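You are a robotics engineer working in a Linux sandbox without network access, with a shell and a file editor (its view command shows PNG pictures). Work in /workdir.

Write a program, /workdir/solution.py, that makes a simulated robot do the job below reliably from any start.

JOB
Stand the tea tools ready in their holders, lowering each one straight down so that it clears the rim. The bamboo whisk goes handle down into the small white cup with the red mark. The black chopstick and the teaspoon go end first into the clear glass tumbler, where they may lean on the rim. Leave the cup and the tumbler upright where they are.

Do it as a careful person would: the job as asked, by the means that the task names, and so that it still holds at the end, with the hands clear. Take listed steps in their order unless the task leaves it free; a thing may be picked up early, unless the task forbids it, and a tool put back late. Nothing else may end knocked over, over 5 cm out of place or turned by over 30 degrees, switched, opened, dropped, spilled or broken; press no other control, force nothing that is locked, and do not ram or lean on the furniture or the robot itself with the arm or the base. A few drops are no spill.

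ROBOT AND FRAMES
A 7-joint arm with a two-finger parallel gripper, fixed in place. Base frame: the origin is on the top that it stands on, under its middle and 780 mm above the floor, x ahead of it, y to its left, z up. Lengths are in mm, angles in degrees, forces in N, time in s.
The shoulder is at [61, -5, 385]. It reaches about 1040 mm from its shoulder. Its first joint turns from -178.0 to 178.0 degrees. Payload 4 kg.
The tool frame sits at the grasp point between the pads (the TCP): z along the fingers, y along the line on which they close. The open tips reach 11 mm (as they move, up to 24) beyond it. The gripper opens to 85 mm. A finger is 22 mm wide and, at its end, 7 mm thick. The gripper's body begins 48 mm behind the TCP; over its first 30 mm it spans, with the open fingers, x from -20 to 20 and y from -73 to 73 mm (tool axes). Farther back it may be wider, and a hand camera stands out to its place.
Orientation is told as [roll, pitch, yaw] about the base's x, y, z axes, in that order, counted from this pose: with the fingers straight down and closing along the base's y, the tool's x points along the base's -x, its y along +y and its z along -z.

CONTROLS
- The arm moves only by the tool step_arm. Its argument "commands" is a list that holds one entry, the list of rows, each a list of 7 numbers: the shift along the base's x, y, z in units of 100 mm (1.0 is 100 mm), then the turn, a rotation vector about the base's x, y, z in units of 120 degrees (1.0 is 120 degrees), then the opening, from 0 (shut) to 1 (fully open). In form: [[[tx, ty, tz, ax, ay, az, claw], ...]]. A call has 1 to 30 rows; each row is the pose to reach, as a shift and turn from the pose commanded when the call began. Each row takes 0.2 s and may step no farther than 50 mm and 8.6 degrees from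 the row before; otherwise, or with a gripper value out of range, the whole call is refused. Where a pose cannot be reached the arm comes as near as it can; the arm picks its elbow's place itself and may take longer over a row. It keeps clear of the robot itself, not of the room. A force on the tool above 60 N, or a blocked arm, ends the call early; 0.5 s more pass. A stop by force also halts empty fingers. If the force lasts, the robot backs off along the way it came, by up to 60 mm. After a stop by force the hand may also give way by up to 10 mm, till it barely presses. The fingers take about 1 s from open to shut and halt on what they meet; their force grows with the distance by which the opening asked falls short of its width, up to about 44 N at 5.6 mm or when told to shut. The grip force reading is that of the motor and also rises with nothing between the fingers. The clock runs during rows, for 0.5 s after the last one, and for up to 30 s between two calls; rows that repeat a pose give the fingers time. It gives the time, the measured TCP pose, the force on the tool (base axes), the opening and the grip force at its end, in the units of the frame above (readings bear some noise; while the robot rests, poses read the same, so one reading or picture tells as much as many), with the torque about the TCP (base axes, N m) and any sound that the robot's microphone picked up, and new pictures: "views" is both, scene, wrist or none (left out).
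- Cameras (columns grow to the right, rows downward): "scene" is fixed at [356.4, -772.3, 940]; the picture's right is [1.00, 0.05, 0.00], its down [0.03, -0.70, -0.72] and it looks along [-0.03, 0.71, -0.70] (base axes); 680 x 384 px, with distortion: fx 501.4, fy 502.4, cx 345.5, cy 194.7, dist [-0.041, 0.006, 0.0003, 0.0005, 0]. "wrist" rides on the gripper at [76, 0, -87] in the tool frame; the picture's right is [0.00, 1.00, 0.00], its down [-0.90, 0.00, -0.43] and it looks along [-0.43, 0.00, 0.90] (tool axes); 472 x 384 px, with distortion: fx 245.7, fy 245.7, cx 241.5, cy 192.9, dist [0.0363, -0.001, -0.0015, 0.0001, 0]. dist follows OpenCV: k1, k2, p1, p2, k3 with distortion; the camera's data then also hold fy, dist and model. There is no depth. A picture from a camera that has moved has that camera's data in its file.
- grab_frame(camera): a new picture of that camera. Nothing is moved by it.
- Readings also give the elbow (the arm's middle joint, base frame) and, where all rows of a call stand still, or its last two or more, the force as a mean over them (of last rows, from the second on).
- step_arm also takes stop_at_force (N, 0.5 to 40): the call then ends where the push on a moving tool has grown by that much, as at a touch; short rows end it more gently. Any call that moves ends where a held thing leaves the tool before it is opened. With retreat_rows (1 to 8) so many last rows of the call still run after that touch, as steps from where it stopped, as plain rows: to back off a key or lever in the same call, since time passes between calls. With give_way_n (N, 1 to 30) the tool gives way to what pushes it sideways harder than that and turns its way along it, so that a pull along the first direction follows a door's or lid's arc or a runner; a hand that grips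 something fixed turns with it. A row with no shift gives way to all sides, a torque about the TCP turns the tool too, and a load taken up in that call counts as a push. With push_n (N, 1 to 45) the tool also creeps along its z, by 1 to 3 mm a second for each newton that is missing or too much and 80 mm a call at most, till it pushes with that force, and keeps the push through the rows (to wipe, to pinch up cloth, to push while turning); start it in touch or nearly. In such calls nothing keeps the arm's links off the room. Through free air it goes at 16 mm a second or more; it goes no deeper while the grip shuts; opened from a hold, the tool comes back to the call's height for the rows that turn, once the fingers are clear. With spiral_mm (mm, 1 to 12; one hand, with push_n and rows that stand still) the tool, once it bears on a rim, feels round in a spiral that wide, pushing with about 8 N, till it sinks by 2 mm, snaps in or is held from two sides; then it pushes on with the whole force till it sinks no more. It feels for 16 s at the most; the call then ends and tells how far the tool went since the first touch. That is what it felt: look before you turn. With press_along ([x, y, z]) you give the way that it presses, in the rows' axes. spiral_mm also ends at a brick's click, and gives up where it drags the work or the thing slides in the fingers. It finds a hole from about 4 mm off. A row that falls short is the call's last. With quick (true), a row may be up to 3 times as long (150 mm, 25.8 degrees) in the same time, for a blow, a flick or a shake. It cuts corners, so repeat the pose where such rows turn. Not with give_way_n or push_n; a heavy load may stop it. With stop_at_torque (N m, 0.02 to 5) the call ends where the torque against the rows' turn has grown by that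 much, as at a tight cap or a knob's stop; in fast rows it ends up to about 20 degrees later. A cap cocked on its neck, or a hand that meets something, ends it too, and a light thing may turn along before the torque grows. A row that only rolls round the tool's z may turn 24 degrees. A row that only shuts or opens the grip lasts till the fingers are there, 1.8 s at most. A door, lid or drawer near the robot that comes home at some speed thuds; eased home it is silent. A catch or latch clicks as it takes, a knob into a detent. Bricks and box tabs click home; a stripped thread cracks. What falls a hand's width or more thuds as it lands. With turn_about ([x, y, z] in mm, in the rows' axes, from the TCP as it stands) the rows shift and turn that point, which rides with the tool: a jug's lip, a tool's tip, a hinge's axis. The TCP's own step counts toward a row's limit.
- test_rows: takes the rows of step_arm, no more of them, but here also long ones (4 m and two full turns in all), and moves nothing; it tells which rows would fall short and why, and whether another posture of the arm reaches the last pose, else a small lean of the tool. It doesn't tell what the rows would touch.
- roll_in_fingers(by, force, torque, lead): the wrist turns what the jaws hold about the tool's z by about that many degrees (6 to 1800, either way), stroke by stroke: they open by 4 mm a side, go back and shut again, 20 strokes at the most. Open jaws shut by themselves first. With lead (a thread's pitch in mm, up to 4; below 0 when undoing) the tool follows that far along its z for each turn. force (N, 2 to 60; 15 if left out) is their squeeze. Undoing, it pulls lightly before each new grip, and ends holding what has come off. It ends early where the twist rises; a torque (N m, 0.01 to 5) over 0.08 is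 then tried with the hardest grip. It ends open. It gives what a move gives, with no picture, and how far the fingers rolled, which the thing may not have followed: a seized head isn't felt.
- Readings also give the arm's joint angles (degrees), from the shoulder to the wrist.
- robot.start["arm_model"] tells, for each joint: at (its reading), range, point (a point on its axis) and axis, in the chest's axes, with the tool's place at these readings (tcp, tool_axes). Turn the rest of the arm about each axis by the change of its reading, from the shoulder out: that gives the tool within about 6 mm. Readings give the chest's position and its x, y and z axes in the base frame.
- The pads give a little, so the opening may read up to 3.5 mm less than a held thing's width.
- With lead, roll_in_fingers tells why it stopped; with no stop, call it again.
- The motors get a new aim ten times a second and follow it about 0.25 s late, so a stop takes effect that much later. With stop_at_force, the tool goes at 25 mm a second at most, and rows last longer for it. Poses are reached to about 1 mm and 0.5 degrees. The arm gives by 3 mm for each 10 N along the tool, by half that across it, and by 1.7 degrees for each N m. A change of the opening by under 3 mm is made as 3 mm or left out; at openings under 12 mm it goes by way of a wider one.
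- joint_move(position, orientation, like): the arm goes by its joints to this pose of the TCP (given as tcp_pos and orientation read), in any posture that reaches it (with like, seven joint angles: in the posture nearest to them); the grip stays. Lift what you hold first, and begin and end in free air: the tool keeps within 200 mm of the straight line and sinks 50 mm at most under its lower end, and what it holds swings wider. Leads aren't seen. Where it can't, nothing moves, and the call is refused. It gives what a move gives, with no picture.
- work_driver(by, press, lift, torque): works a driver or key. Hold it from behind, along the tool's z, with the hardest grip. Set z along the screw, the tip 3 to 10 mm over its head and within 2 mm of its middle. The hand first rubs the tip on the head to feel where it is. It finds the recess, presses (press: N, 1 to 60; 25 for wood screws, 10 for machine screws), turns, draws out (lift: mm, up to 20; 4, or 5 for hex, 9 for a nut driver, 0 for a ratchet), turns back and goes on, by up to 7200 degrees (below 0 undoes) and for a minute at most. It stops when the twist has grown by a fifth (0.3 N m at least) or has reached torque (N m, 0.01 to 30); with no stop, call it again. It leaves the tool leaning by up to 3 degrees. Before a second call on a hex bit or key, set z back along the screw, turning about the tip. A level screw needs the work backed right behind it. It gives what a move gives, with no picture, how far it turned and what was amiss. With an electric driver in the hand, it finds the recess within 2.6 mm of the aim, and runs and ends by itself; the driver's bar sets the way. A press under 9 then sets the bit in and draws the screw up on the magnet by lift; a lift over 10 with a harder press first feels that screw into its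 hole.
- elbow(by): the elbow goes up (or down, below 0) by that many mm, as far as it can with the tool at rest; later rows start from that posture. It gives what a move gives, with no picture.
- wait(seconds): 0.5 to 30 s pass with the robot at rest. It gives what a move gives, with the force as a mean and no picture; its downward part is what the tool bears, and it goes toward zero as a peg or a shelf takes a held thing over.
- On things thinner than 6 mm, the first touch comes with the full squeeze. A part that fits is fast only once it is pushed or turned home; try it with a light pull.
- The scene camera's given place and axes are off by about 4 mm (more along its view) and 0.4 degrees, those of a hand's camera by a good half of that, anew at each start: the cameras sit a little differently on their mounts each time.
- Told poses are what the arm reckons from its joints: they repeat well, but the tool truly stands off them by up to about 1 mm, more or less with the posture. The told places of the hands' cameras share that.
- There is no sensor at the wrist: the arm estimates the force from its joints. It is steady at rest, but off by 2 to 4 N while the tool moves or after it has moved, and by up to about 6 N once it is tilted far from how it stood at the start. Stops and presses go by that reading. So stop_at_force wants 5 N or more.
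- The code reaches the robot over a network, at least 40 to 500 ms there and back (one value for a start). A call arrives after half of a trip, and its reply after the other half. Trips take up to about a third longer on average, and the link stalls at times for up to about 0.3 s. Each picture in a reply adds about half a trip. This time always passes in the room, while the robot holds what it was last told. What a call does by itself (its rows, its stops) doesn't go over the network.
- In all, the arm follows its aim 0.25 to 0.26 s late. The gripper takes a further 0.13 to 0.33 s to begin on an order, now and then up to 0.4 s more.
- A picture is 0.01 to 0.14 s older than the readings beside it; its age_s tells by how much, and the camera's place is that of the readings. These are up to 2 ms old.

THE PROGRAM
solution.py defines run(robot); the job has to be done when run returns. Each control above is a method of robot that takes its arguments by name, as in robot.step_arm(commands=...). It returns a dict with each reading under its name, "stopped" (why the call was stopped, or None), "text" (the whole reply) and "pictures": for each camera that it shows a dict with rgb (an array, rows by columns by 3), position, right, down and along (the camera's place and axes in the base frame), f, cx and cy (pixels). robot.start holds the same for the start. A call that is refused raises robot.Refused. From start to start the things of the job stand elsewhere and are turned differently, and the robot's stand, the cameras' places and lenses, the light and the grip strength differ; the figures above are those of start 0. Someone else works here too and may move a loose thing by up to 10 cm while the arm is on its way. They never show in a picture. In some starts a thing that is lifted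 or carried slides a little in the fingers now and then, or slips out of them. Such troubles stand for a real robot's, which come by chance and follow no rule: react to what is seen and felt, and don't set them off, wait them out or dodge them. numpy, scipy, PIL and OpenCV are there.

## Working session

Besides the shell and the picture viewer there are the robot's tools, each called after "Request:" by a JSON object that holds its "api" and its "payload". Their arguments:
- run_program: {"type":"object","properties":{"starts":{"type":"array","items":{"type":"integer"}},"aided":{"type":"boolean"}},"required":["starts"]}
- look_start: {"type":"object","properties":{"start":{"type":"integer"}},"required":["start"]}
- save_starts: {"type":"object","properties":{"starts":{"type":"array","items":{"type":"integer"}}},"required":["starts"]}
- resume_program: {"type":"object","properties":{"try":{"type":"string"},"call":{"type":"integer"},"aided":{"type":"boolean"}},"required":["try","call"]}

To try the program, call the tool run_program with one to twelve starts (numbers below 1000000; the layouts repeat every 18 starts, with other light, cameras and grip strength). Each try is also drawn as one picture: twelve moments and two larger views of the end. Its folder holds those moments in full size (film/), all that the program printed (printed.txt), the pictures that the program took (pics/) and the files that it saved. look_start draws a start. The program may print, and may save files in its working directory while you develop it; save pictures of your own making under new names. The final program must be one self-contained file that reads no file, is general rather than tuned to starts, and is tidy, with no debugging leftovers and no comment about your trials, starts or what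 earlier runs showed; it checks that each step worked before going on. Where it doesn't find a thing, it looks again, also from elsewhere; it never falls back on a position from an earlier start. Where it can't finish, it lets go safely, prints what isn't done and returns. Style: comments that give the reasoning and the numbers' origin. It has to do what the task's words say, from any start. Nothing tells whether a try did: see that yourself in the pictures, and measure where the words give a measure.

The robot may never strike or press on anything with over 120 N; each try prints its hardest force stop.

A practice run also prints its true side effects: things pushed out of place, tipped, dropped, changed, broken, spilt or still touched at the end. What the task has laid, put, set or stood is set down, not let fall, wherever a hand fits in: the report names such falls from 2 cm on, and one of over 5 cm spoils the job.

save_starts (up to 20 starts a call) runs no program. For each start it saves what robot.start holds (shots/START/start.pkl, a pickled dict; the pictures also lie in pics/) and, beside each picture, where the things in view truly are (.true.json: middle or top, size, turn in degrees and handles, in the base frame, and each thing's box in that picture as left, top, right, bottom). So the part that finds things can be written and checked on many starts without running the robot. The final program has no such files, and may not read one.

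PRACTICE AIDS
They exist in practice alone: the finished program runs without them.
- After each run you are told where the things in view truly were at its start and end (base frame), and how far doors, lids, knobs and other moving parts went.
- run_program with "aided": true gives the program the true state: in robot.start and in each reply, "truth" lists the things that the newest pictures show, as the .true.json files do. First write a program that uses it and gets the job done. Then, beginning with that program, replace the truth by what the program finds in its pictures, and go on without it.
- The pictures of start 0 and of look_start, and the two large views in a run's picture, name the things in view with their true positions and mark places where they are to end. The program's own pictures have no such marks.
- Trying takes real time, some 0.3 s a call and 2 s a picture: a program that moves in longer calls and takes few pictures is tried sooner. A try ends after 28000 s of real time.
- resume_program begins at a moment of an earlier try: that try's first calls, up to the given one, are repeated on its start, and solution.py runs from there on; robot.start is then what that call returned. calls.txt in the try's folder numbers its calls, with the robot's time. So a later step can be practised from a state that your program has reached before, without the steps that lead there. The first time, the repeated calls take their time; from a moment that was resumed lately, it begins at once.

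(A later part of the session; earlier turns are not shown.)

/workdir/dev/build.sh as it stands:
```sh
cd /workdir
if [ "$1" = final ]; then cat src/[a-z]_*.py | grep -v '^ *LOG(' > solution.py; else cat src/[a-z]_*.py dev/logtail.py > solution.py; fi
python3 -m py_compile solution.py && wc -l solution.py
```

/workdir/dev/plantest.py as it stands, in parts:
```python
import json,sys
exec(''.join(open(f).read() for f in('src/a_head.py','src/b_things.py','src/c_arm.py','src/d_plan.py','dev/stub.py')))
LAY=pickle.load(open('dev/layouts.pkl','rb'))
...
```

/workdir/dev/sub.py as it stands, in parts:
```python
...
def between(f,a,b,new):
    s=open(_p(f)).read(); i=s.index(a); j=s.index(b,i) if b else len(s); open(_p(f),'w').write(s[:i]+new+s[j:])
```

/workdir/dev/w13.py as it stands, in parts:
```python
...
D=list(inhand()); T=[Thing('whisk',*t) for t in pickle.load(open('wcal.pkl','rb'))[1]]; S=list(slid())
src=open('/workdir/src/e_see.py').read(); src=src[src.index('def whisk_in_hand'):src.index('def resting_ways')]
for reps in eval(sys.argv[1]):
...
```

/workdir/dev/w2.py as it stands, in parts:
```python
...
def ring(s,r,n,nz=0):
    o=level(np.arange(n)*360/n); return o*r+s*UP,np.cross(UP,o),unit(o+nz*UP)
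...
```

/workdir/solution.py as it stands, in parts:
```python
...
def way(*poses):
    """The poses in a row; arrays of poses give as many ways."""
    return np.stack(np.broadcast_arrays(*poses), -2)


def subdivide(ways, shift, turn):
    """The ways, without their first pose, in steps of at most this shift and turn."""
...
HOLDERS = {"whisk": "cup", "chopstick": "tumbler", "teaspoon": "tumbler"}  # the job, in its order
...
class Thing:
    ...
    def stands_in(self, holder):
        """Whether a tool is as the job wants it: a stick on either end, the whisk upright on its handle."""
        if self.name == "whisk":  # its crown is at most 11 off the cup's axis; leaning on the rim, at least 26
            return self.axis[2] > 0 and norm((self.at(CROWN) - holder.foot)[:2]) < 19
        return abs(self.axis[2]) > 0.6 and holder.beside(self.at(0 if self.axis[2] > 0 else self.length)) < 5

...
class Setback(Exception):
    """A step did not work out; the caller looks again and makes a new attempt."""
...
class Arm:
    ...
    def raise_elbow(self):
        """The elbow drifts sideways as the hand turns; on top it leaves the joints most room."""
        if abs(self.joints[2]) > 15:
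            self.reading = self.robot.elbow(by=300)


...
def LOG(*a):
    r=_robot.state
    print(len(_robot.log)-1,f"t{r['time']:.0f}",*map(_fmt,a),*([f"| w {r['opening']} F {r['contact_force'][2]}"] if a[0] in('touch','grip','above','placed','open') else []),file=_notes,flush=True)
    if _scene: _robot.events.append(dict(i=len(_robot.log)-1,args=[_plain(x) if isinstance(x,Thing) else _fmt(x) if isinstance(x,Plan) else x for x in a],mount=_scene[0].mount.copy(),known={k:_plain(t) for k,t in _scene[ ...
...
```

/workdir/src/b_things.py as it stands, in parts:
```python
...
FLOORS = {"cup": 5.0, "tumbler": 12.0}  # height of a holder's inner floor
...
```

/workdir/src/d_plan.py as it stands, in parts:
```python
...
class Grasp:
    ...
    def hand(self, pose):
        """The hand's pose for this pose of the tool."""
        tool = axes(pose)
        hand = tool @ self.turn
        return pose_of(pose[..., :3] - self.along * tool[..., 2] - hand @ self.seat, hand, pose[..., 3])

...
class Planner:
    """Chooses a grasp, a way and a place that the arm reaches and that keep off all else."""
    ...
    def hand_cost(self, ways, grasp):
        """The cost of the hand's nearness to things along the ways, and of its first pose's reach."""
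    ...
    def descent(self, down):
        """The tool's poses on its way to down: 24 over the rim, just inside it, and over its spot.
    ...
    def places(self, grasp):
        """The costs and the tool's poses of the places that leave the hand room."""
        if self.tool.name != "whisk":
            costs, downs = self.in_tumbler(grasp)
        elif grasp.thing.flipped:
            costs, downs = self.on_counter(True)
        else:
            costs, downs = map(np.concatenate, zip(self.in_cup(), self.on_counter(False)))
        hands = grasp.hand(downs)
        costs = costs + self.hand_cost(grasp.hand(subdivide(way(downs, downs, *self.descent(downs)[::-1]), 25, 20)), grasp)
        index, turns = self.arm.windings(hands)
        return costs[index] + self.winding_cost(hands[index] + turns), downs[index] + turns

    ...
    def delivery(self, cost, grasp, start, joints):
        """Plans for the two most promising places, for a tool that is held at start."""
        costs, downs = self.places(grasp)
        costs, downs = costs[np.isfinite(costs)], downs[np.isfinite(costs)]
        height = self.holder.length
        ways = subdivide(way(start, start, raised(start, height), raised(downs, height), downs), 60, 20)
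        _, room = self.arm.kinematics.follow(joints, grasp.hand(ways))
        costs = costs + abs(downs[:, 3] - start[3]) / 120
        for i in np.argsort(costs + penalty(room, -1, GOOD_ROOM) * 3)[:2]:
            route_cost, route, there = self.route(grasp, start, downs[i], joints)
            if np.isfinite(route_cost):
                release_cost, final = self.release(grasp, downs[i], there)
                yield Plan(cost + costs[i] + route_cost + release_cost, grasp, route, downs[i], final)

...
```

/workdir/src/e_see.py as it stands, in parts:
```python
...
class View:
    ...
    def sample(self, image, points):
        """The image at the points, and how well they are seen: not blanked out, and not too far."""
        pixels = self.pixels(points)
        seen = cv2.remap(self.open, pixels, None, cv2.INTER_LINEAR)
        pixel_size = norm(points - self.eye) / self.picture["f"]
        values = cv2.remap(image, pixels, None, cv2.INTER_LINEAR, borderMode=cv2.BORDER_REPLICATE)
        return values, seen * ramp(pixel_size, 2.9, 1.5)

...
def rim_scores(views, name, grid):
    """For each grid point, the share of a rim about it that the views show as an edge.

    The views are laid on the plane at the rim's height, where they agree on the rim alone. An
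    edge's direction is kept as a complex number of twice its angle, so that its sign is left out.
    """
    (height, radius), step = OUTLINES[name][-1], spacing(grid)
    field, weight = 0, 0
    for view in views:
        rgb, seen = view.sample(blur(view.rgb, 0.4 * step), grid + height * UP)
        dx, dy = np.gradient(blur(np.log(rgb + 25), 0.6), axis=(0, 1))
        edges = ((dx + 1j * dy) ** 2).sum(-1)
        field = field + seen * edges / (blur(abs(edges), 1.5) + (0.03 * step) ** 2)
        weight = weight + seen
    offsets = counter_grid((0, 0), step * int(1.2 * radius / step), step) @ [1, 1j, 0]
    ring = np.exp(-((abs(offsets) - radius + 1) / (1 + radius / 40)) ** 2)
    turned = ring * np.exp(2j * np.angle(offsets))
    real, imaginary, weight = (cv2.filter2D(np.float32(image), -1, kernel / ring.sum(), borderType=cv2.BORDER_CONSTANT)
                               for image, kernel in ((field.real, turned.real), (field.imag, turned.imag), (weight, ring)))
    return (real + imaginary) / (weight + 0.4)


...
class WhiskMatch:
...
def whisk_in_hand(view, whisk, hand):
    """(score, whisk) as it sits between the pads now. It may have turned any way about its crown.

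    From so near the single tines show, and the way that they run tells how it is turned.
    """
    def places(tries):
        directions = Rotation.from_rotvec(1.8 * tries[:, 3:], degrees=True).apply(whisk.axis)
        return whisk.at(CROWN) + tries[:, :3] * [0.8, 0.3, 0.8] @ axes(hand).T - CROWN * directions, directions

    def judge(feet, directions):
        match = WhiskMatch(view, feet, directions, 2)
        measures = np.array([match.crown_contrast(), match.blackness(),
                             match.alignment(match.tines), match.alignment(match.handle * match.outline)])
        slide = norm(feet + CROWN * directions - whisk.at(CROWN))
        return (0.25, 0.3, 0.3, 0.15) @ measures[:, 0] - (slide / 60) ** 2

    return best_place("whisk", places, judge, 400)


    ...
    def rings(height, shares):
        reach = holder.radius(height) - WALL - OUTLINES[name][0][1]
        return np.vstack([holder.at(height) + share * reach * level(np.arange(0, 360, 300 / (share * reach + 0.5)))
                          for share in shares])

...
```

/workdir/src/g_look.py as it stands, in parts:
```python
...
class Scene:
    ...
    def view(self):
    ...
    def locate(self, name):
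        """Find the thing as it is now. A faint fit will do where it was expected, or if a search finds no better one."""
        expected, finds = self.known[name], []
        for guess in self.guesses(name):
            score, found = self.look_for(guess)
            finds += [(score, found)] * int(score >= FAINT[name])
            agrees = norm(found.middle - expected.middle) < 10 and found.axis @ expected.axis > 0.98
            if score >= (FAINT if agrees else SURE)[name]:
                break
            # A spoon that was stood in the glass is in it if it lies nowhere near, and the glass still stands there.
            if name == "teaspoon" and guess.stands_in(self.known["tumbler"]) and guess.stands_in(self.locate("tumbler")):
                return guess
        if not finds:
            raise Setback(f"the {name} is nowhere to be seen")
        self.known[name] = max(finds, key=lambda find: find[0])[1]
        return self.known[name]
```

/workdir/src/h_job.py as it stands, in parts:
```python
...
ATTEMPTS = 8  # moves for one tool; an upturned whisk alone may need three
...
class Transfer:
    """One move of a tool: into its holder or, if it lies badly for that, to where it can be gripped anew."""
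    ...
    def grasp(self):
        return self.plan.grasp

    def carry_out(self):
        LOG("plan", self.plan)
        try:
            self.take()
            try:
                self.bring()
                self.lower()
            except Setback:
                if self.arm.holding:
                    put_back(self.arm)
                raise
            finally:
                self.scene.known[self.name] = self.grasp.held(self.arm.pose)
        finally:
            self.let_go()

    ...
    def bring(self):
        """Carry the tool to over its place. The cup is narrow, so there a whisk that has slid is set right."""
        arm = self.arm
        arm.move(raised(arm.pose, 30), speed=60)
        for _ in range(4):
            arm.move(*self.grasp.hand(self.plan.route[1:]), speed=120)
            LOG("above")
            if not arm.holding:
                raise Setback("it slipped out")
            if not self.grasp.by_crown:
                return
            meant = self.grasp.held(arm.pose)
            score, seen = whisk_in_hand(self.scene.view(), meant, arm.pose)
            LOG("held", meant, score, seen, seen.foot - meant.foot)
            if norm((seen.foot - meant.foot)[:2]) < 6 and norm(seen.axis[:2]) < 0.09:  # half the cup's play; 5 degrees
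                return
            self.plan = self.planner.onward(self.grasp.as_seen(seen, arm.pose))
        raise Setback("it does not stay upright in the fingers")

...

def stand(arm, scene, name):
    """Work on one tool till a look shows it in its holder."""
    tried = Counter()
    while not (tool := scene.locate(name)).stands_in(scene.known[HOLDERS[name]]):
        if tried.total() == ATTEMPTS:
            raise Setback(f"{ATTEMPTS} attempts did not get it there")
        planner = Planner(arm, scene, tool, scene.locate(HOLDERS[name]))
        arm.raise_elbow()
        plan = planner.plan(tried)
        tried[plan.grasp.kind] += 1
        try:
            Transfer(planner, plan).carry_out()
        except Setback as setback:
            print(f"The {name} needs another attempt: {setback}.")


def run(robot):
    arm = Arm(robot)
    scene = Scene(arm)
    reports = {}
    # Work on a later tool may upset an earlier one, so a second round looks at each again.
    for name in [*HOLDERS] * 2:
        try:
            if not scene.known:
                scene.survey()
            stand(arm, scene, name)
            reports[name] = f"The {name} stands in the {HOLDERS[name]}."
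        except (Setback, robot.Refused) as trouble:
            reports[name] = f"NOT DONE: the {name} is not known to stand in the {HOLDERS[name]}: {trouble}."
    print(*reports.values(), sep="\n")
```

```bash
cd /workdir && python3 - <<'E'
import sys; sys.path.insert(0,'dev'); from sub import *
sub('g_look.py','''            # A spoon that was stood in the glass is in it if it lies nowhere near, and the glass still stands there.
            if name == "teaspoon" and guess.stands_in(self.known["tumbler"]) and guess.stands_in(self.locate("tumbler")):
''','''            # A spoon that was felt to stand on the glass's floor is still there if it lies nowhere near.
            if name == "teaspoon" and guess.stands_in(self.known["tumbler"]):
''')
between('h_job.py','def stand(','def run(','''def stand(arm, scene, name):
    """Work on one tool till a look shows it in its holder. Either may have been moved, so both are found anew."""
    tried = Counter()
    while True:
        holder, tool = scene.locate(HOLDERS[name]), scene.locate(name)
        if tool.stands_in(holder):
            return
        if tried.total() == ATTEMPTS:
            raise Setback(f"{ATTEMPTS} attempts did not get it there")
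        arm.raise_elbow()
        planner = Planner(arm, scene, tool, holder)
        plan = planner.plan(tried)
        tried[plan.grasp.kind] += 1
        try:
            Transfer(planner, plan).carry_out()
        except Setback as setback:
            print(f"The {name} needs another attempt: {setback}.")


''')
sub('h_job.py','''        except (Setback, robot.Refused) as trouble:
''','''        except Exception as trouble:  # whatever went wrong with this tool, the others can still be done
''')
sub('h_job.py','''            except Setback:
                if self.arm.holding:''','''            except Exception:  # whatever went wrong, the tool is not let go in mid-air
                if self.arm.holding:''')
sub('h_job.py','score, seen = whisk_in_hand(','seen = whisk_in_hand(')
sub('h_job.py','LOG("held", meant, score, seen,','LOG("held", meant, 0.0, seen,')
sub('e_see.py','"""(score, whisk) as it sits between','"""The whisk as it sits between')
sub('e_see.py','places, judge, 400)','places, judge, 400)[1]')
sub('d_plan.py','''        height = self.holder.length
        ways = subdivide(way(start, start,''','''        if not len(downs):
            return
        height = self.holder.length
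        ways = subdivide(way(start, start,''')
E
sh dev/build.sh final; awk 'length>120{print FILENAME":"FNR": "length": "$0}' src/*.py; python3 -m pyflakes solution.py 2>&1 | head
```

```text
1495 solution.py
src/d_plan.py:267: 123:         costs = costs + self.hand_cost(grasp.hand(subdivide(way(downs, downs, *self.descent(downs)[::-1]), 25, 20)), grasp)
src/e_see.py:71: 123:         """The way across edges as (cos, sin) of twice its angle, which leaves out its sign; short where they are faint."""
src/e_see.py:160: 123:                                for image, kernel in ((field.real, turned.real), (field.imag, turned.imag), (weight, ring)))
src/e_see.py:237: 128:         (inside, seen), (outside, seen_too) = (view.sample(view.cues, self.points + out * normals) for out in (-margin, margin))
src/e_see.py:362: 121:     feet, mouths = np.array(list(itertools.product(rings(FLOORS[holder.name], (0, 0.4, 0.7, 1)), mouths))).swapaxes(0, 1)
src/g_look.py:163: 121:         """Find the thing as it is now. A faint fit will do where it was expected, or if a search finds no better one."""
python3.13: No module named pyflakes
```

```bash
cd /workdir && python3 - <<'E'
import sys; sys.path.insert(0,'dev'); from sub import *
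sub('g_look.py',"# A spoon that was felt to stand on the glass's floor is still there if it lies nowhere near.","# A spoon that left the hand in the glass is still there if it lies nowhere near.")
sub('d_plan.py','''        hands = grasp.hand(downs)
        costs = costs + self.hand_cost(grasp.hand(subdivide(way(downs, downs, *self.descent(downs)[::-1]), 25, 20)), grasp)
''','''        hands, upward = grasp.hand(downs), way(downs, downs, *self.descent(downs)[::-1])
        costs = costs + self.hand_cost(grasp.hand(subdivide(upward, 25, 20)), grasp)
''')
sub('e_see.py','"""The way across edges as (cos, sin) of twice its angle, which leaves out its sign; short where they are faint."""','"""The way across edges as (cos, sin) of twice its angle, which leaves out its sign; faint ones are short."""')
sub('e_see.py','''    real, imaginary, weight = (cv2.filter2D(np.float32(image), -1, kernel / ring.sum(), borderType=cv2.BORDER_CONSTANT)
                               for image, kernel in ((field.real, turned.real), (field.imag, turned.imag), (weight, ring)))
''','''    pairs = (field.real, turned.real), (field.imag, turned.imag), (weight, ring)
    real, imaginary, weight = (cv2.filter2D(np.float32(image), -1, kernel / ring.sum(), borderType=cv2.BORDER_CONSTANT)
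                               for image, kernel in pairs)
''')
sub('e_see.py','''        (inside, seen), (outside, seen_too) = (view.sample(view.cues, self.points + out * normals) for out in (-margin, margin))
''','''        inside, seen = view.sample(view.cues, self.points - margin * normals)
        outside, seen_too = view.sample(view.cues, self.points + margin * normals)
''')
sub('e_see.py','''    feet, mouths = np.array(list(itertools.product(rings(FLOORS[holder.name], (0, 0.4, 0.7, 1)), mouths))).swapaxes(0, 1)
''','''    feet = rings(FLOORS[holder.name], (0, 0.4, 0.7, 1))
    feet, mouths = np.array(list(itertools.product(feet, mouths))).swapaxes(0, 1)
''')
sub('g_look.py','or if a search finds no better one."""','or if a search finds no better."""')
E
sh dev/build.sh; cat dev/pt.sh
```

```text
1551 solution.py
cd /workdir; export OMP_NUM_THREADS=1 OPENBLAS_NUM_THREADS=1
python3 dev/plantest.py $(seq 0 8) > dev/o1.txt 2>&1 & python3 dev/plantest.py $(seq 9 17) > dev/o2.txt 2>&1; wait; cat dev/o1.txt dev/o2.txt | grep -E "clear|Error|line"
for n in whisk chopstick teaspoon; do echo $n $(cat dev/o1.txt dev/o2.txt | grep $n | grep -o "cost [0-9]*" | cut -c6- | xargs); done
```

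Request:
{"api": "run_program", "payload": {"starts": [112,113,114,115,116,117,118,119,120,121]}}

```text
start 112: the program ran to its end; ended at 488 s after 339 calls; force stops 0; side effects: none; picture: runs/018_start112/film.png
truly, at the start (base frame, mm): bamboo whisk middle [382.0, -269.0, 54.0], turned 6.0 degrees; sake cup top [669.0, -316.0, 5.0], turned -93.0 degrees; teaspoon middle [320.0, -400.0, 7.0], turned 180.0 degrees; chopstick middle [133.0, -211.0, 4.0], turned 78.0 degrees; small dish middle [424.0, -471.0, 12.0], turned -110.0 degrees; steel mixing bowl middle [220.0, -597.0, 49.0], turned 180.0 degrees; tumbler middle [260.0, -286.0, 46.0], turned 174.0 degrees; small dish middle [426.0, -562.0, 12.0], turned 180.0 degrees; plastic cup middle [529.0, -282.0, 146.0], turned 180.0 degrees; plastic cup middle [529.0, -282.0, 141.0], turned 180.0 degrees; plastic cup middle [529.0, -282.0, 136.0], turned 180.0 degrees; plastic cup middle [529.0, -282.0, 131.0], turned 180.0 degrees; plastic cup middle [529.0, -282.0, 126.0], turned 180.0 degrees; plastic cup middle [529.0, -282.0, 121.0], turned 180.0 degrees; plastic cup middle [529.0, -282.0, 116.0], turned 180.0 degrees; tea bowl middle [533.0, -436.0, 30.0], turned 180.0 degrees
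truly, at the end (base frame, mm): bamboo whisk middle [671.0, -315.0, 59.0], turned 1.0 degrees; sake cup top [669.0, -316.0, 5.0], turned -93.0 degrees; teaspoon middle [272.0, -275.0, 69.0], turned -148.0 degrees; tumbler top [260.0, -286.0, 12.0], turned 174.0 degrees; chopstick middle [236.0, -251.0, 103.0], turned -62.0 degrees; plastic glove middle [-41.0, -316.0, 0.0], its own corners [[10.0, -188.0, 0.0], [-135.0, -204.0, 0.0], [-170.0, -348.0, 1.0], [4.0, -462.0, 0.0]], 100% lying open; plastic glove middle [-32.0, -309.0, 2.0], its own corners [[28.0, -202.0, 0.0], [-115.0, -190.0, 0.0], [-155.0, -326.0, 16.0], [33.0, -414.0, 10.0]], 100% lying open; kitchen scale middle [-330.0, -315.0, 9.0], turned -177.0 degrees; plastic glove middle [-63.0, -605.0, 0.0], its own corners [[-36.0, -444.0, 0.0], [-185.0, -500.0, 1.0], [-138.0, -733.0, 0.0], [74.0, -700.0, 0.0]], 100% lying open; plastic glove middle [-59.0, -610.0, 1.0], its own corners [[14.0, -487.0, 0.0], [-150.0, -485.0, 1.0], [-144.0, -725.0, 6.0], [58.0, -712.0, 6.0]], 100% lying open; tumbler middle [260.0, -286.0, 46.0], turned 174.0 degrees; kettle lid middle [-356.0, -600.0, 215.0], turned to -0.0 degrees (shut 0.0, open 82.0); steel mixing bowl middle [220.0, -597.0, 49.0], turned 180.0 degrees
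truly, parts that move: kettle lid turns from 0 (shut) to 82 (open) degrees: -0 at the start, -0 to -0 on the way, -0 at the end; kitchen scale tare button slides from 0 (shut) to 2 (open) mm: -0 at the start, -0 to -0 on the way, -0 at the end
The whisk stands in the cup.
The chopstick stands in the tumbler.
The teaspoon stands in the tumbler.

start 113: the program ran to its end; ended at 522 s after 419 calls; force stops 0; side effects: none; picture: runs/018_start113/film.png
truly, at the start (base frame, mm): bamboo whisk middle [477.0, 96.0, 54.0], turned -159.0 degrees; sake cup top [721.0, 217.0, 5.0], turned -90.0 degrees; teaspoon middle [426.0, -112.0, 7.0], turned -45.0 degrees; chopstick middle [342.0, -58.0, 4.0], turned -135.0 degrees; plastic cup middle [574.0, 175.0, 146.0], turned -135.0 degrees; plastic cup middle [574.0, 175.0, 141.0], turned -135.0 degrees; plastic cup middle [574.0, 175.0, 136.0], turned -135.0 degrees; plastic cup middle [574.0, 175.0, 131.0], turned -135.0 degrees; plastic cup middle [574.0, 175.0, 126.0], turned -135.0 degrees; plastic cup middle [574.0, 175.0, 121.0], turned -135.0 degrees; plastic cup middle [574.0, 175.0, 116.0], turned -135.0 degrees; plastic cup middle [574.0, 175.0, 111.0], turned -135.0 degrees; plastic cup middle [574.0, 175.0, 106.0], turned -135.0 degrees; plastic cup middle [574.0, 175.0, 101.0], turned -135.0 degrees; plastic cup middle [574.0, 175.0, 96.0], turned -135.0 degrees; plastic cup middle [574.0, 175.0, 92.0], turned -135.0 degrees
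truly, at the end (base frame, mm): bamboo whisk middle [724.0, 216.0, 59.0], turned -37.0 degrees; sake cup top [721.0, 217.0, 5.0], turned -90.0 degrees; teaspoon middle [356.0, -138.0, 69.0], turned -105.0 degrees; tumbler top [355.0, -155.0, 12.0], turned 126.0 degrees; chopstick middle [316.0, -141.0, 103.0], turned -29.0 degrees; tumbler middle [355.0, -155.0, 46.0], turned 126.0 degrees; plastic glove middle [196.0, -241.0, 2.0], its own corners [[163.0, -123.0, 0.0], [53.0, -215.0, 0.0], [122.0, -340.0, 16.0], [316.0, -269.0, 10.0]], 100% lying open; plastic glove middle [195.0, -252.0, 0.0], its own corners [[141.0, -126.0, 0.0], [49.0, -239.0, 0.0], [126.0, -366.0, 1.0], [329.0, -324.0, 0.0]], 100% lying open; plastic glove middle [383.0, -472.0, 0.0], its own corners [[289.0, -340.0, 0.0], [223.0, -484.0, 1.0], [421.0, -616.0, 0.0], [548.0, -442.0, 0.0]], 100% lying open; plastic glove middle [390.0, -473.0, 1.0], its own corners [[354.0, -334.0, 0.0], [237.0, -448.0, 1.0], [411.0, -614.0, 6.0], [544.0, -462.0, 6.0]], 100% lying open; steel mixing bowl middle [578.0, -266.0, 49.0], turned -135.0 degrees; kitchen scale middle [-11.0, -456.0, 9.0], turned -132.0 degrees
truly, parts that move: kettle switch turns from 0 (shut) to 14 (open) degrees: 0 at the start, 0 to 0 on the way, 0 at the end; kettle lid turns from 0 (shut) to 82 (open) degrees: -0 at the start, -0 to -0 on the way, -0 at the end
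The whisk needs another attempt: it is no longer where it was.
The whisk stands in the cup.
The chopstick stands in the tumbler.
The teaspoon stands in the tumbler.

start 114: the program ran to its end; ended at 609 s after 391 calls; force stops 0; side effects: none; picture: runs/018_start114/film.png
truly, at the start (base frame, mm): bamboo whisk middle [479.0, 9.0, 54.0], turned -19.0 degrees; sake cup top [765.0, 174.0, 5.0], turned -88.0 degrees; teaspoon middle [416.0, -73.0, 7.0], turned -42.0 degrees; chopstick middle [337.0, -2.0, 4.0], turned -142.0 degrees; plastic cup middle [574.0, 175.0, 146.0], turned -135.0 degrees; plastic cup middle [574.0, 175.0, 141.0], turned -135.0 degrees; plastic cup middle [574.0, 175.0, 136.0], turned -135.0 degrees; plastic cup middle [574.0, 175.0, 131.0], turned -135.0 degrees; plastic cup middle [574.0, 175.0, 126.0], turned -135.0 degrees; plastic cup middle [574.0, 175.0, 121.0], turned -135.0 degrees; plastic cup middle [574.0, 175.0, 116.0], turned -135.0 degrees; plastic cup middle [574.0, 175.0, 111.0], turned -135.0 degrees; plastic cup middle [574.0, 175.0, 106.0], turned -135.0 degrees; plastic cup middle [574.0, 175.0, 101.0], turned -135.0 degrees; plastic cup middle [574.0, 175.0, 96.0], turned -135.0 degrees; plastic cup middle [574.0, 175.0, 92.0], turned -135.0 degrees
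truly, at the end (base frame, mm): bamboo whisk middle [764.0, 176.0, 59.0], turned -119.0 degrees; sake cup top [765.0, 174.0, 5.0], turned -88.0 degrees; teaspoon middle [344.0, -180.0, 79.0], turned 24.0 degrees; tumbler top [357.0, -155.0, 12.0], turned -66.0 degrees; chopstick middle [324.0, -130.0, 104.0], turned -28.0 degrees; plastic glove middle [196.0, -241.0, 2.0], its own corners [[163.0, -123.0, 0.0], [53.0, -215.0, 0.0], [122.0, -340.0, 16.0], [316.0, -269.0, 10.0]], 100% lying open; plastic glove middle [195.0, -252.0, 0.0], its own corners [[141.0, -126.0, 0.0], [49.0, -239.0, 0.0], [126.0, -366.0, 1.0], [329.0, -324.0, 0.0]], 100% lying open; tumbler middle [357.0, -155.0, 46.0], turned -66.0 degrees; plastic glove middle [383.0, -472.0, 0.0], its own corners [[289.0, -340.0, 0.0], [223.0, -484.0, 1.0], [421.0, -616.0, 0.0], [548.0, -442.0, 0.0]], 100% lying open; plastic glove middle [390.0, -473.0, 1.0], its own corners [[354.0, -334.0, 0.0], [237.0, -448.0, 1.0], [411.0, -614.0, 6.0], [544.0, -462.0, 6.0]], 100% lying open; steel mixing bowl middle [578.0, -266.0, 49.0], turned -135.0 degrees; kitchen scale middle [-11.0, -456.0, 9.0], turned -132.0 degrees; kettle lid middle [173.0, -676.0, 215.0], turned to -0.0 degrees (shut 0.0, open 82.0)
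truly, parts that move: kettle lid turns from 0 (shut) to 82 (open) degrees: -0 at the start, -0 to -0 on the way, -0 at the end; kettle switch turns from 0 (shut) to 14 (open) degrees: 0 at the start, 0 to 0 on the way, 0 at the end
The teaspoon needs another attempt: the move ended early (stopped in row 6: the held thing left the tool; the commanded pose is now the measured one).
The whisk stands in the cup.
The chopstick stands in the tumbler.
The teaspoon stands in the tumbler.

start 115: the program ran to its end; ended at 513 s after 416 calls; force stops 0; side effects: none; picture: runs/018_start115/film.png
truly, at the start (base frame, mm): bamboo whisk middle [526.0, 109.0, 54.0], turned -101.0 degrees; sake cup top [649.0, 310.0, 5.0], turned -45.0 degrees; teaspoon middle [544.0, -21.0, 7.0], turned -135.0 degrees; tumbler top [392.0, -126.0, 12.0], turned 73.0 degrees; chopstick middle [375.0, 7.0, 4.0], turned -135.0 degrees; steel mixing bowl middle [613.0, -231.0, 49.0], turned -135.0 degrees; tumbler middle [392.0, -126.0, 46.0], turned 73.0 degrees; small dish middle [669.0, 3.0, 12.0], turned -65.0 degrees; small dish middle [734.0, -61.0, 12.0], turned -135.0 degrees; plastic glove middle [425.0, -438.0, 1.0], its own corners [[390.0, -299.0, 0.0], [272.0, -413.0, 1.0], [446.0, -579.0, 6.0], [580.0, -427.0, 6.0]], 100% lying open; plastic glove middle [419.0, -437.0, 0.0], its own corners [[324.0, -304.0, 0.0], [258.0, -449.0, 1.0], [456.0, -580.0, 0.0], [583.0, -407.0, 0.0]], 100% lying open; plastic glove middle [231.0, -205.0, 2.0], its own corners [[198.0, -88.0, 0.0], [88.0, -180.0, 0.0], [157.0, -305.0, 16.0], [351.0, -233.0, 10.0]], 100% lying open; plastic glove middle [230.0, -217.0, 0.0], its own corners [[176.0, -90.0, 0.0], [84.0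, -204.0, 0.0], [162.0, -331.0, 1.0], [365.0, -288.0, 0.0]], 100% lying open; plastic cup middle [609.0, 210.0, 146.0], turned -135.0 degrees; plastic cup middle [609.0, 210.0, 141.0], turned -135.0 degrees; plastic cup middle [609.0, 210.0, 136.0], turned -135.0 degrees
truly, at the end (base frame, mm): bamboo whisk middle [650.0, 311.0, 59.0], turned -156.0 degrees; sake cup top [649.0, 310.0, 5.0], turned -46.0 degrees; teaspoon middle [401.0, -117.0, 67.0], turned -130.0 degrees; tumbler top [392.0, -126.0, 12.0], turned 73.0 degrees; chopstick middle [429.0, -147.0, 103.0], turned 149.0 degrees; plastic glove middle [231.0, -205.0, 2.0], its own corners [[198.0, -88.0, 0.0], [88.0, -180.0, 0.0], [157.0, -305.0, 16.0], [351.0, -233.0, 10.0]], 100% lying open; plastic glove middle [230.0, -217.0, 0.0], its own corners [[176.0, -90.0, 0.0], [84.0, -204.0, 0.0], [162.0, -331.0, 1.0], [365.0, -288.0, 0.0]], 100% lying open; tumbler middle [392.0, -126.0, 46.0], turned 73.0 degrees; plastic glove middle [419.0, -437.0, 0.0], its own corners [[324.0, -304.0, 0.0], [258.0, -449.0, 1.0], [456.0, -580.0, 0.0], [583.0, -407.0, 0.0]], 100% lying open; plastic glove middle [425.0, -438.0, 1.0], its own corners [[390.0, -299.0, 0.0], [272.0, -413.0, 1.0], [446.0, -579.0, 6.0], [580.0, -427.0, 6.0]], 100% lying open; kitchen scale middle [25.0, -421.0, 9.0], turned -132.0 degrees; steel mixing bowl middle [613.0, -231.0, 49.0], turned -135.0 degrees
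truly, parts that move: kettle lid turns from 0 (shut) to 82 (open) degrees: -0 at the start, -0 to -0 on the way, -0 at the end
The whisk needs another attempt: it is no longer where it was.
The chopstick needs another attempt: the move ended early (stopped in row 5: the held thing left the tool; the commanded pose is now the measured one).
The whisk stands in the cup.
The chopstick stands in the tumbler.
The teaspoon stands in the tumbler.

start 116: the program ran to its end; ended at 408 s after 326 calls; force stops 0; side effects: none; picture: runs/018_start116/film.png
truly, at the start (base frame, mm): bamboo whisk middle [499.0, 101.0, 54.0], turned 94.0 degrees; sake cup top [700.0, 256.0, 5.0], turned 24.0 degrees; teaspoon middle [509.0, -56.0, 7.0], turned -135.0 degrees; tumbler top [368.0, -168.0, 12.0], turned 64.0 degrees; chopstick middle [325.0, -6.0, 4.0], turned 38.0 degrees; tumbler middle [368.0, -168.0, 46.0], turned 64.0 degrees; steel mixing bowl middle [578.0, -266.0, 49.0], turned -135.0 degrees; plastic glove middle [383.0, -472.0, 0.0], its own corners [[289.0, -340.0, 0.0], [223.0, -484.0, 1.0], [421.0, -616.0, 0.0], [548.0, -442.0, 0.0]], 100% lying open; plastic glove middle [390.0, -473.0, 1.0], its own corners [[354.0, -334.0, 0.0], [237.0, -448.0, 1.0], [411.0, -614.0, 6.0], [544.0, -462.0, 6.0]], 100% lying open; plastic glove middle [196.0, -241.0, 2.0], its own corners [[163.0, -123.0, 0.0], [53.0, -215.0, 0.0], [122.0, -340.0, 16.0], [316.0, -269.0, 10.0]], 100% lying open; plastic glove middle [195.0, -252.0, 0.0], its own corners [[141.0, -126.0, 0.0], [49.0, -239.0, 0.0], [126.0, -366.0, 1.0], [329.0, -324.0, 0.0]], 100% lying open; kettle lid middle [173.0, -676.0, 215.0], turned to -0.0 degrees (shut 0.0, open 82.0)
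truly, at the end (base frame, mm): bamboo whisk middle [700.0, 259.0, 59.0], turned 104.0 degrees; sake cup top [700.0, 256.0, 5.0], turned 24.0 degrees; teaspoon middle [383.0, -138.0, 80.0], turned -122.0 degrees; tumbler top [368.0, -168.0, 12.0], turned 64.0 degrees; chopstick middle [332.0, -146.0, 104.0], turned 149.0 degrees; tumbler middle [368.0, -168.0, 46.0], turned 64.0 degrees; steel mixing bowl middle [578.0, -266.0, 49.0], turned -135.0 degrees; plastic glove middle [196.0, -241.0, 2.0], its own corners [[163.0, -123.0, 0.0], [53.0, -215.0, 0.0], [122.0, -340.0, 16.0], [316.0, -269.0, 10.0]], 100% lying open; plastic glove middle [195.0, -252.0, 0.0], its own corners [[141.0, -126.0, 0.0], [49.0, -239.0, 0.0], [126.0, -366.0, 1.0], [329.0, -324.0, 0.0]], 100% lying open; small dish middle [633.0, -33.0, 12.0], turned -65.0 degrees; small dish middle [698.0, -96.0, 12.0], turned -135.0 degrees; plastic glove middle [383.0, -472.0, 0.0], its own corners [[289.0, -340.0, 0.0], [223.0, -484.0, 1.0], [421.0, -616.0, 0.0], [548.0, -442.0, 0.0]], 100% lying open; plastic glove middle [390.0, -473.0, 1.0], its own corners [[354.0, -334.0, 0.0], [237.0, -448.0, 1.0], [411.0, -614.0, 6.0], [544.0, -462.0, 6.0]], 100% lying open; plastic cup middle [574.0, 175.0, 146.0], turned -135.0 degrees; plastic cup middle [574.0, 175.0, 141.0], turned -135.0 degrees; plastic cup middle [574.0, 175.0, 136.0], turned -135.0 degrees
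truly, parts that move: kettle lid turns from 0 (shut) to 82 (open) degrees: -0 at the start, -0 to -0 on the way, -0 at the end; kettle switch turns from 0 (shut) to 14 (open) degrees: 0 at the start, 0 to 0 on the way, 0 at the end
The whisk stands in the cup.
The chopstick stands in the tumbler.
The teaspoon stands in the tumbler.

start 117: the program ran to its end; ended at 494 s after 333 calls; force stops 0; side effects: none; picture: runs/018_start117/film.png
truly, at the start (base frame, mm): bamboo whisk middle [491.0, 108.0, 54.0], turned -26.0 degrees; sake cup top [740.0, 213.0, 5.0], turned -145.0 degrees; teaspoon middle [502.0, -14.0, 7.0], turned -122.0 degrees; chopstick middle [339.0, -28.0, 4.0], turned -135.0 degrees; steel mixing bowl middle [578.0, -266.0, 49.0], turned -135.0 degrees; plastic glove middle [383.0, -472.0, 0.0], its own corners [[289.0, -340.0, 0.0], [223.0, -484.0, 1.0], [421.0, -616.0, 0.0], [548.0, -442.0, 0.0]], 100% lying open; tumbler middle [405.0, -119.0, 46.0], turned 149.0 degrees; plastic glove middle [390.0, -473.0, 1.0], its own corners [[354.0, -334.0, 0.0], [237.0, -448.0, 1.0], [411.0, -614.0, 6.0], [544.0, -462.0, 6.0]], 100% lying open; plastic glove middle [196.0, -241.0, 2.0], its own corners [[163.0, -123.0, 0.0], [53.0, -215.0, 0.0], [122.0, -340.0, 16.0], [316.0, -269.0, 10.0]], 100% lying open; plastic glove middle [195.0, -252.0, 0.0], its own corners [[141.0, -126.0, 0.0], [49.0, -239.0, 0.0], [126.0, -366.0, 1.0], [329.0, -324.0, 0.0]], 100% lying open; kettle lid middle [173.0, -676.0, 215.0], turned to -0.0 degrees (shut 0.0, open 82.0)
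truly, at the end (base frame, mm): bamboo whisk middle [742.0, 214.0, 59.0], turned -55.0 degrees; sake cup top [740.0, 213.0, 5.0], turned -145.0 degrees; teaspoon middle [410.0, -108.0, 67.0], turned -111.0 degrees; tumbler top [405.0, -119.0, 12.0], turned 149.0 degrees; chopstick middle [369.0, -98.0, 102.0], turned -31.0 degrees; plastic glove middle [196.0, -241.0, 2.0], its own corners [[163.0, -123.0, 0.0], [53.0, -215.0, 0.0], [122.0, -340.0, 16.0], [316.0, -269.0, 10.0]], 100% lying open; plastic glove middle [195.0, -252.0, 0.0], its own corners [[141.0, -126.0, 0.0], [49.0, -239.0, 0.0], [126.0, -366.0, 1.0], [329.0, -324.0, 0.0]], 100% lying open; tumbler middle [405.0, -119.0, 46.0], turned 149.0 degrees; steel mixing bowl middle [578.0, -266.0, 49.0], turned -135.0 degrees; plastic glove middle [383.0, -472.0, 0.0], its own corners [[289.0, -340.0, 0.0], [223.0, -484.0, 1.0], [421.0, -616.0, 0.0], [548.0, -442.0, 0.0]], 100% lying open; plastic glove middle [390.0, -473.0, 1.0], its own corners [[354.0, -334.0, 0.0], [237.0, -448.0, 1.0], [411.0, -614.0, 6.0], [544.0, -462.0, 6.0]], 100% lying open
truly, parts that move: kettle lid turns from 0 (shut) to 82 (open) degrees: -0 at the start, -0 to -0 on the way, -0 at the end; kettle switch turns from 0 (shut) to 14 (open) degrees: 0 at the start, 0 to 0 on the way, 0 at the end
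The whisk stands in the cup.
The chopstick stands in the tumbler.
The teaspoon stands in the tumbler.

start 118: the program ran to its end; ended at 510 s after 335 calls; force stops 0; side effects: none; picture: runs/018_start118/film.png
truly, at the start (base frame, mm): bamboo whisk middle [502.0, 69.0, 54.0], turned 107.0 degrees; sake cup top [667.0, 243.0, 5.0], turned -68.0 degrees; teaspoon middle [529.0, -11.0, 7.0], turned 44.0 degrees; chopstick middle [340.0, -9.0, 4.0], turned -131.0 degrees; plastic cup middle [574.0, 175.0, 146.0], turned -135.0 degrees; plastic cup middle [574.0, 175.0, 141.0], turned -135.0 degrees; plastic cup middle [574.0, 175.0, 136.0], turned -135.0 degrees; plastic cup middle [574.0, 175.0, 131.0], turned -135.0 degrees; plastic cup middle [574.0, 175.0, 126.0], turned -135.0 degrees; plastic cup middle [574.0, 175.0, 121.0], turned -135.0 degrees; plastic cup middle [574.0, 175.0, 116.0], turned -135.0 degrees; plastic cup middle [574.0, 175.0, 111.0], turned -135.0 degrees; plastic cup middle [574.0, 175.0, 106.0], turned -135.0 degrees; plastic cup middle [574.0, 175.0, 101.0], turned -135.0 degrees; plastic cup middle [574.0, 175.0, 96.0], turned -135.0 degrees; plastic cup middle [574.0, 175.0, 92.0], turned -135.0 degrees
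truly, at the end (base frame, mm): bamboo whisk middle [667.0, 240.0, 59.0], turned 102.0 degrees; sake cup top [667.0, 243.0, 5.0], turned -68.0 degrees; teaspoon middle [400.0, -92.0, 67.0], turned -120.0 degrees; tumbler top [393.0, -103.0, 12.0], turned 134.0 degrees; chopstick middle [360.0, -81.0, 104.0], turned -30.0 degrees; tumbler middle [393.0, -103.0, 46.0], turned 134.0 degrees; steel mixing bowl middle [578.0, -266.0, 49.0], turned -135.0 degrees; small dish middle [633.0, -33.0, 12.0], turned -65.0 degrees; small dish middle [698.0, -96.0, 12.0], turned -135.0 degrees; plastic cup middle [574.0, 175.0, 146.0], turned -135.0 degrees; plastic cup middle [574.0, 175.0, 141.0], turned -135.0 degrees; plastic cup middle [574.0, 175.0, 136.0], turned -135.0 degrees; plastic cup middle [574.0, 175.0, 131.0], turned -135.0 degrees; plastic cup middle [574.0, 175.0, 126.0], turned -135.0 degrees; plastic cup middle [574.0, 175.0, 121.0], turned -135.0 degrees; plastic cup middle [574.0, 175.0, 116.0], turned -135.0 degrees
truly, parts that move: kettle switch turns from 0 (shut) to 14 (open) degrees: 0 at the start, 0 to 0 on the way, 0 at the end; kettle lid turns from 0 (shut) to 82 (open) degrees: -0 at the start, -0 to -0 on the way, -0 at the end
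The whisk stands in the cup.
The chopstick stands in the tumbler.
The teaspoon stands in the tumbler.

start 119: the program ran to its end; ended at 555 s after 343 calls; force stops 0; side effects: none; picture: runs/018_start119/film.png
truly, at the start (base frame, mm): bamboo whisk middle [454.0, 99.0, 54.0], turned 107.0 degrees; sake cup top [734.0, 195.0, 5.0], turned 3.0 degrees; teaspoon middle [477.0, -41.0, 7.0], turned -117.0 degrees; chopstick middle [310.0, -20.0, 4.0], turned 55.0 degrees; plastic cup middle [574.0, 175.0, 146.0], turned -135.0 degrees; plastic cup middle [574.0, 175.0, 141.0], turned -135.0 degrees; plastic cup middle [574.0, 175.0, 136.0], turned -135.0 degrees; plastic cup middle [574.0, 175.0, 131.0], turned -135.0 degrees; plastic cup middle [574.0, 175.0, 126.0], turned -135.0 degrees; plastic cup middle [574.0, 175.0, 121.0], turned -135.0 degrees; plastic cup middle [574.0, 175.0, 116.0], turned -135.0 degrees; plastic cup middle [574.0, 175.0, 111.0], turned -135.0 degrees; plastic cup middle [574.0, 175.0, 106.0], turned -135.0 degrees; plastic cup middle [574.0, 175.0, 101.0], turned -135.0 degrees; plastic cup middle [574.0, 175.0, 96.0], turned -135.0 degrees; plastic cup middle [574.0, 175.0, 92.0], turned -135.0 degrees
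truly, at the end (base frame, mm): bamboo whisk middle [733.0, 198.0, 59.0], turned 132.0 degrees; sake cup top [734.0, 195.0, 5.0], turned 3.0 degrees; teaspoon middle [380.0, -144.0, 68.0], turned -164.0 degrees; tumbler top [369.0, -154.0, 12.0], turned 140.0 degrees; chopstick middle [330.0, -138.0, 104.0], turned 152.0 degrees; tumbler middle [369.0, -154.0, 46.0], turned 140.0 degrees; steel mixing bowl middle [578.0, -266.0, 49.0], turned -135.0 degrees; small dish middle [633.0, -33.0, 12.0], turned -65.0 degrees; plastic glove middle [196.0, -241.0, 2.0], its own corners [[163.0, -123.0, 0.0], [53.0, -215.0, 0.0], [121.0, -340.0, 16.0], [316.0, -269.0, 10.0]], 100% lying open; plastic glove middle [195.0, -252.0, 0.0], its own corners [[141.0, -126.0, 0.0], [49.0, -239.0, 0.0], [126.0, -366.0, 1.0], [329.0, -324.0, 0.0]], 100% lying open; small dish middle [698.0, -96.0, 12.0], turned -135.0 degrees; plastic cup middle [574.0, 175.0, 146.0], turned -135.0 degrees; plastic cup middle [574.0, 175.0, 141.0], turned -135.0 degrees; plastic cup middle [574.0, 175.0, 136.0], turned -135.0 degrees; plastic cup middle [574.0, 175.0, 131.0], turned -135.0 degrees; plastic cup middle [574.0, 175.0, 126.0], turned -135.0 degrees
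truly, parts that move: kettle switch turns from 0 (shut) to 14 (open) degrees: 0 at the start, 0 to 0 on the way, 0 at the end; kettle lid turns from 0 (shut) to 82 (open) degrees: -0 at the start, -0 to -0 on the way, -0 at the end
The teaspoon needs another attempt: the move ended early (stopped in row 4: the held thing left the tool; the commanded pose is now the measured one).
The whisk stands in the cup.
The chopstick stands in the tumbler.
The teaspoon stands in the tumbler.

start 120: the program ran to its end; ended at 454 s after 333 calls; force stops 0; side effects: none; picture: runs/018_start120/film.png
truly, at the start (base frame, mm): bamboo whisk middle [518.0, 35.0, 54.0], turned 128.0 degrees; sake cup top [670.0, 247.0, 5.0], turned 121.0 degrees; teaspoon middle [473.0, -108.0, 7.0], turned -122.0 degrees; tumbler top [407.0, -36.0, 12.0], turned -177.0 degrees; chopstick middle [320.0, 5.0, 4.0], turned -132.0 degrees; plastic cup middle [574.0, 175.0, 146.0], turned -135.0 degrees; plastic cup middle [574.0, 175.0, 141.0], turned -135.0 degrees; tumbler middle [407.0, -36.0, 46.0], turned -177.0 degrees; plastic cup middle [574.0, 175.0, 136.0], turned -135.0 degrees; small dish middle [633.0, -33.0, 12.0], turned -65.0 degrees; plastic cup middle [574.0, 175.0, 131.0], turned -135.0 degrees; plastic cup middle [574.0, 175.0, 126.0], turned -135.0 degrees; plastic cup middle [574.0, 175.0, 121.0], turned -135.0 degrees; plastic cup middle [574.0, 175.0, 116.0], turned -135.0 degrees; plastic cup middle [574.0, 175.0, 111.0], turned -135.0 degrees; plastic cup middle [574.0, 175.0, 106.0], turned -135.0 degrees
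truly, at the end (base frame, mm): bamboo whisk middle [668.0, 248.0, 59.0], turned 128.0 degrees; sake cup top [670.0, 247.0, 5.0], turned 121.0 degrees; teaspoon middle [410.0, -4.0, 79.0], turned -101.0 degrees; tumbler top [407.0, -36.0, 12.0], turned -177.0 degrees; chopstick middle [365.0, -39.0, 102.0], turned 1.0 degrees; tumbler middle [407.0, -36.0, 46.0], turned -177.0 degrees; plastic cup middle [574.0, 175.0, 146.0], turned -135.0 degrees; plastic cup middle [574.0, 175.0, 141.0], turned -135.0 degrees; plastic cup middle [574.0, 175.0, 136.0], turned -135.0 degrees; plastic cup middle [574.0, 175.0, 131.0], turned -135.0 degrees; small dish middle [633.0, -33.0, 12.0], turned -65.0 degrees; plastic cup middle [574.0, 175.0, 126.0], turned -135.0 degrees; plastic cup middle [574.0, 175.0, 121.0], turned -135.0 degrees; steel mixing bowl middle [578.0, -266.0, 49.0], turned -135.0 degrees; plastic cup middle [574.0, 175.0, 116.0], turned -135.0 degrees; plastic cup middle [574.0, 175.0, 111.0], turned -135.0 degrees
truly, parts that move: kettle switch turns from 0 (shut) to 14 (open) degrees: 0 at the start, 0 to 0 on the way, 0 at the end; kettle lid turns from 0 (shut) to 82 (open) degrees: -0 at the start, -0 to -0 on the way, -0 at the end
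The whisk stands in the cup.
The chopstick stands in the tumbler.
The teaspoon stands in the tumbler.

start 121: the program ran to its end; ended at 1301 s after 1031 calls; force stops 0; side effects: none; picture: runs/018_start121/film.png
truly, at the start (base frame, mm): bamboo whisk middle [673.0, 214.0, 54.0], turned 53.0 degrees; sake cup top [746.0, 419.0, 5.0], turned -32.0 degrees; teaspoon middle [583.0, 185.0, 7.0], turned 155.0 degrees; tumbler top [469.0, 109.0, 12.0], turned -7.0 degrees; chopstick middle [424.0, 33.0, 4.0], turned -45.0 degrees; plastic cup middle [715.0, 317.0, 146.0], turned -135.0 degrees; plastic cup middle [715.0, 317.0, 141.0], turned -135.0 degrees; plastic cup middle [715.0, 317.0, 136.0], turned -135.0 degrees; plastic cup middle [715.0, 317.0, 131.0], turned -135.0 degrees; plastic cup middle [715.0, 317.0, 126.0], turned -135.0 degrees; tumbler middle [470.0, 109.0, 46.0], turned -7.0 degrees; plastic cup middle [715.0, 317.0, 121.0], turned -135.0 degrees; plastic cup middle [715.0, 317.0, 116.0], turned -135.0 degrees; plastic cup middle [715.0, 317.0, 111.0], turned -135.0 degrees; plastic cup middle [715.0, 317.0, 106.0], turned -135.0 degrees; plastic cup middle [715.0, 317.0, 101.0], turned -135.0 degrees
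truly, at the end (base frame, mm): bamboo whisk middle [639.0, 116.0, 20.0], turned 6.0 degrees; sake cup top [746.0, 419.0, 5.0], turned -32.0 degrees; teaspoon middle [476.0, 98.0, 67.0], turned 117.0 degrees; tumbler top [470.0, 109.0, 12.0], turned -7.0 degrees; chopstick middle [434.0, 86.0, 104.0], turned -149.0 degrees; tumbler middle [470.0, 109.0, 46.0], turned -7.0 degrees; plastic cup middle [715.0, 317.0, 146.0], turned -135.0 degrees; plastic cup middle [715.0, 317.0, 141.0], turned -135.0 degrees; plastic cup middle [715.0, 317.0, 136.0], turned -135.0 degrees; plastic cup middle [715.0, 317.0, 131.0], turned -135.0 degrees; plastic cup middle [715.0, 317.0, 126.0], turned -135.0 degrees; plastic cup middle [715.0, 317.0, 121.0], turned -135.0 degrees; plastic cup middle [715.0, 317.0, 116.0], turned -135.0 degrees; plastic cup middle [715.0, 317.0, 111.0], turned -135.0 degrees; plastic cup middle [715.0, 317.0, 106.0], turned -135.0 degrees; plastic cup middle [715.0, 317.0, 101.0], turned -135.0 degrees
truly, parts that move: kettle switch turns from 0 (shut) to 14 (open) degrees: 0 at the start, 0 to 0 on the way, 0 at the end; kettle lid turns from 0 (shut) to 82 (open) degrees: -0 at the start, -0 to -0 on the way, -0 at the end; kitchen scale tare button slides from 0 (shut) to 2 (open) mm: -0 at the start, -0 to -0 on the way, -0 at the end
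NOT DONE: the whisk is not known to stand in the cup: 8 attempts did not get it there.
The chopstick stands in the tumbler.
The teaspoon stands in the tumbler.
```

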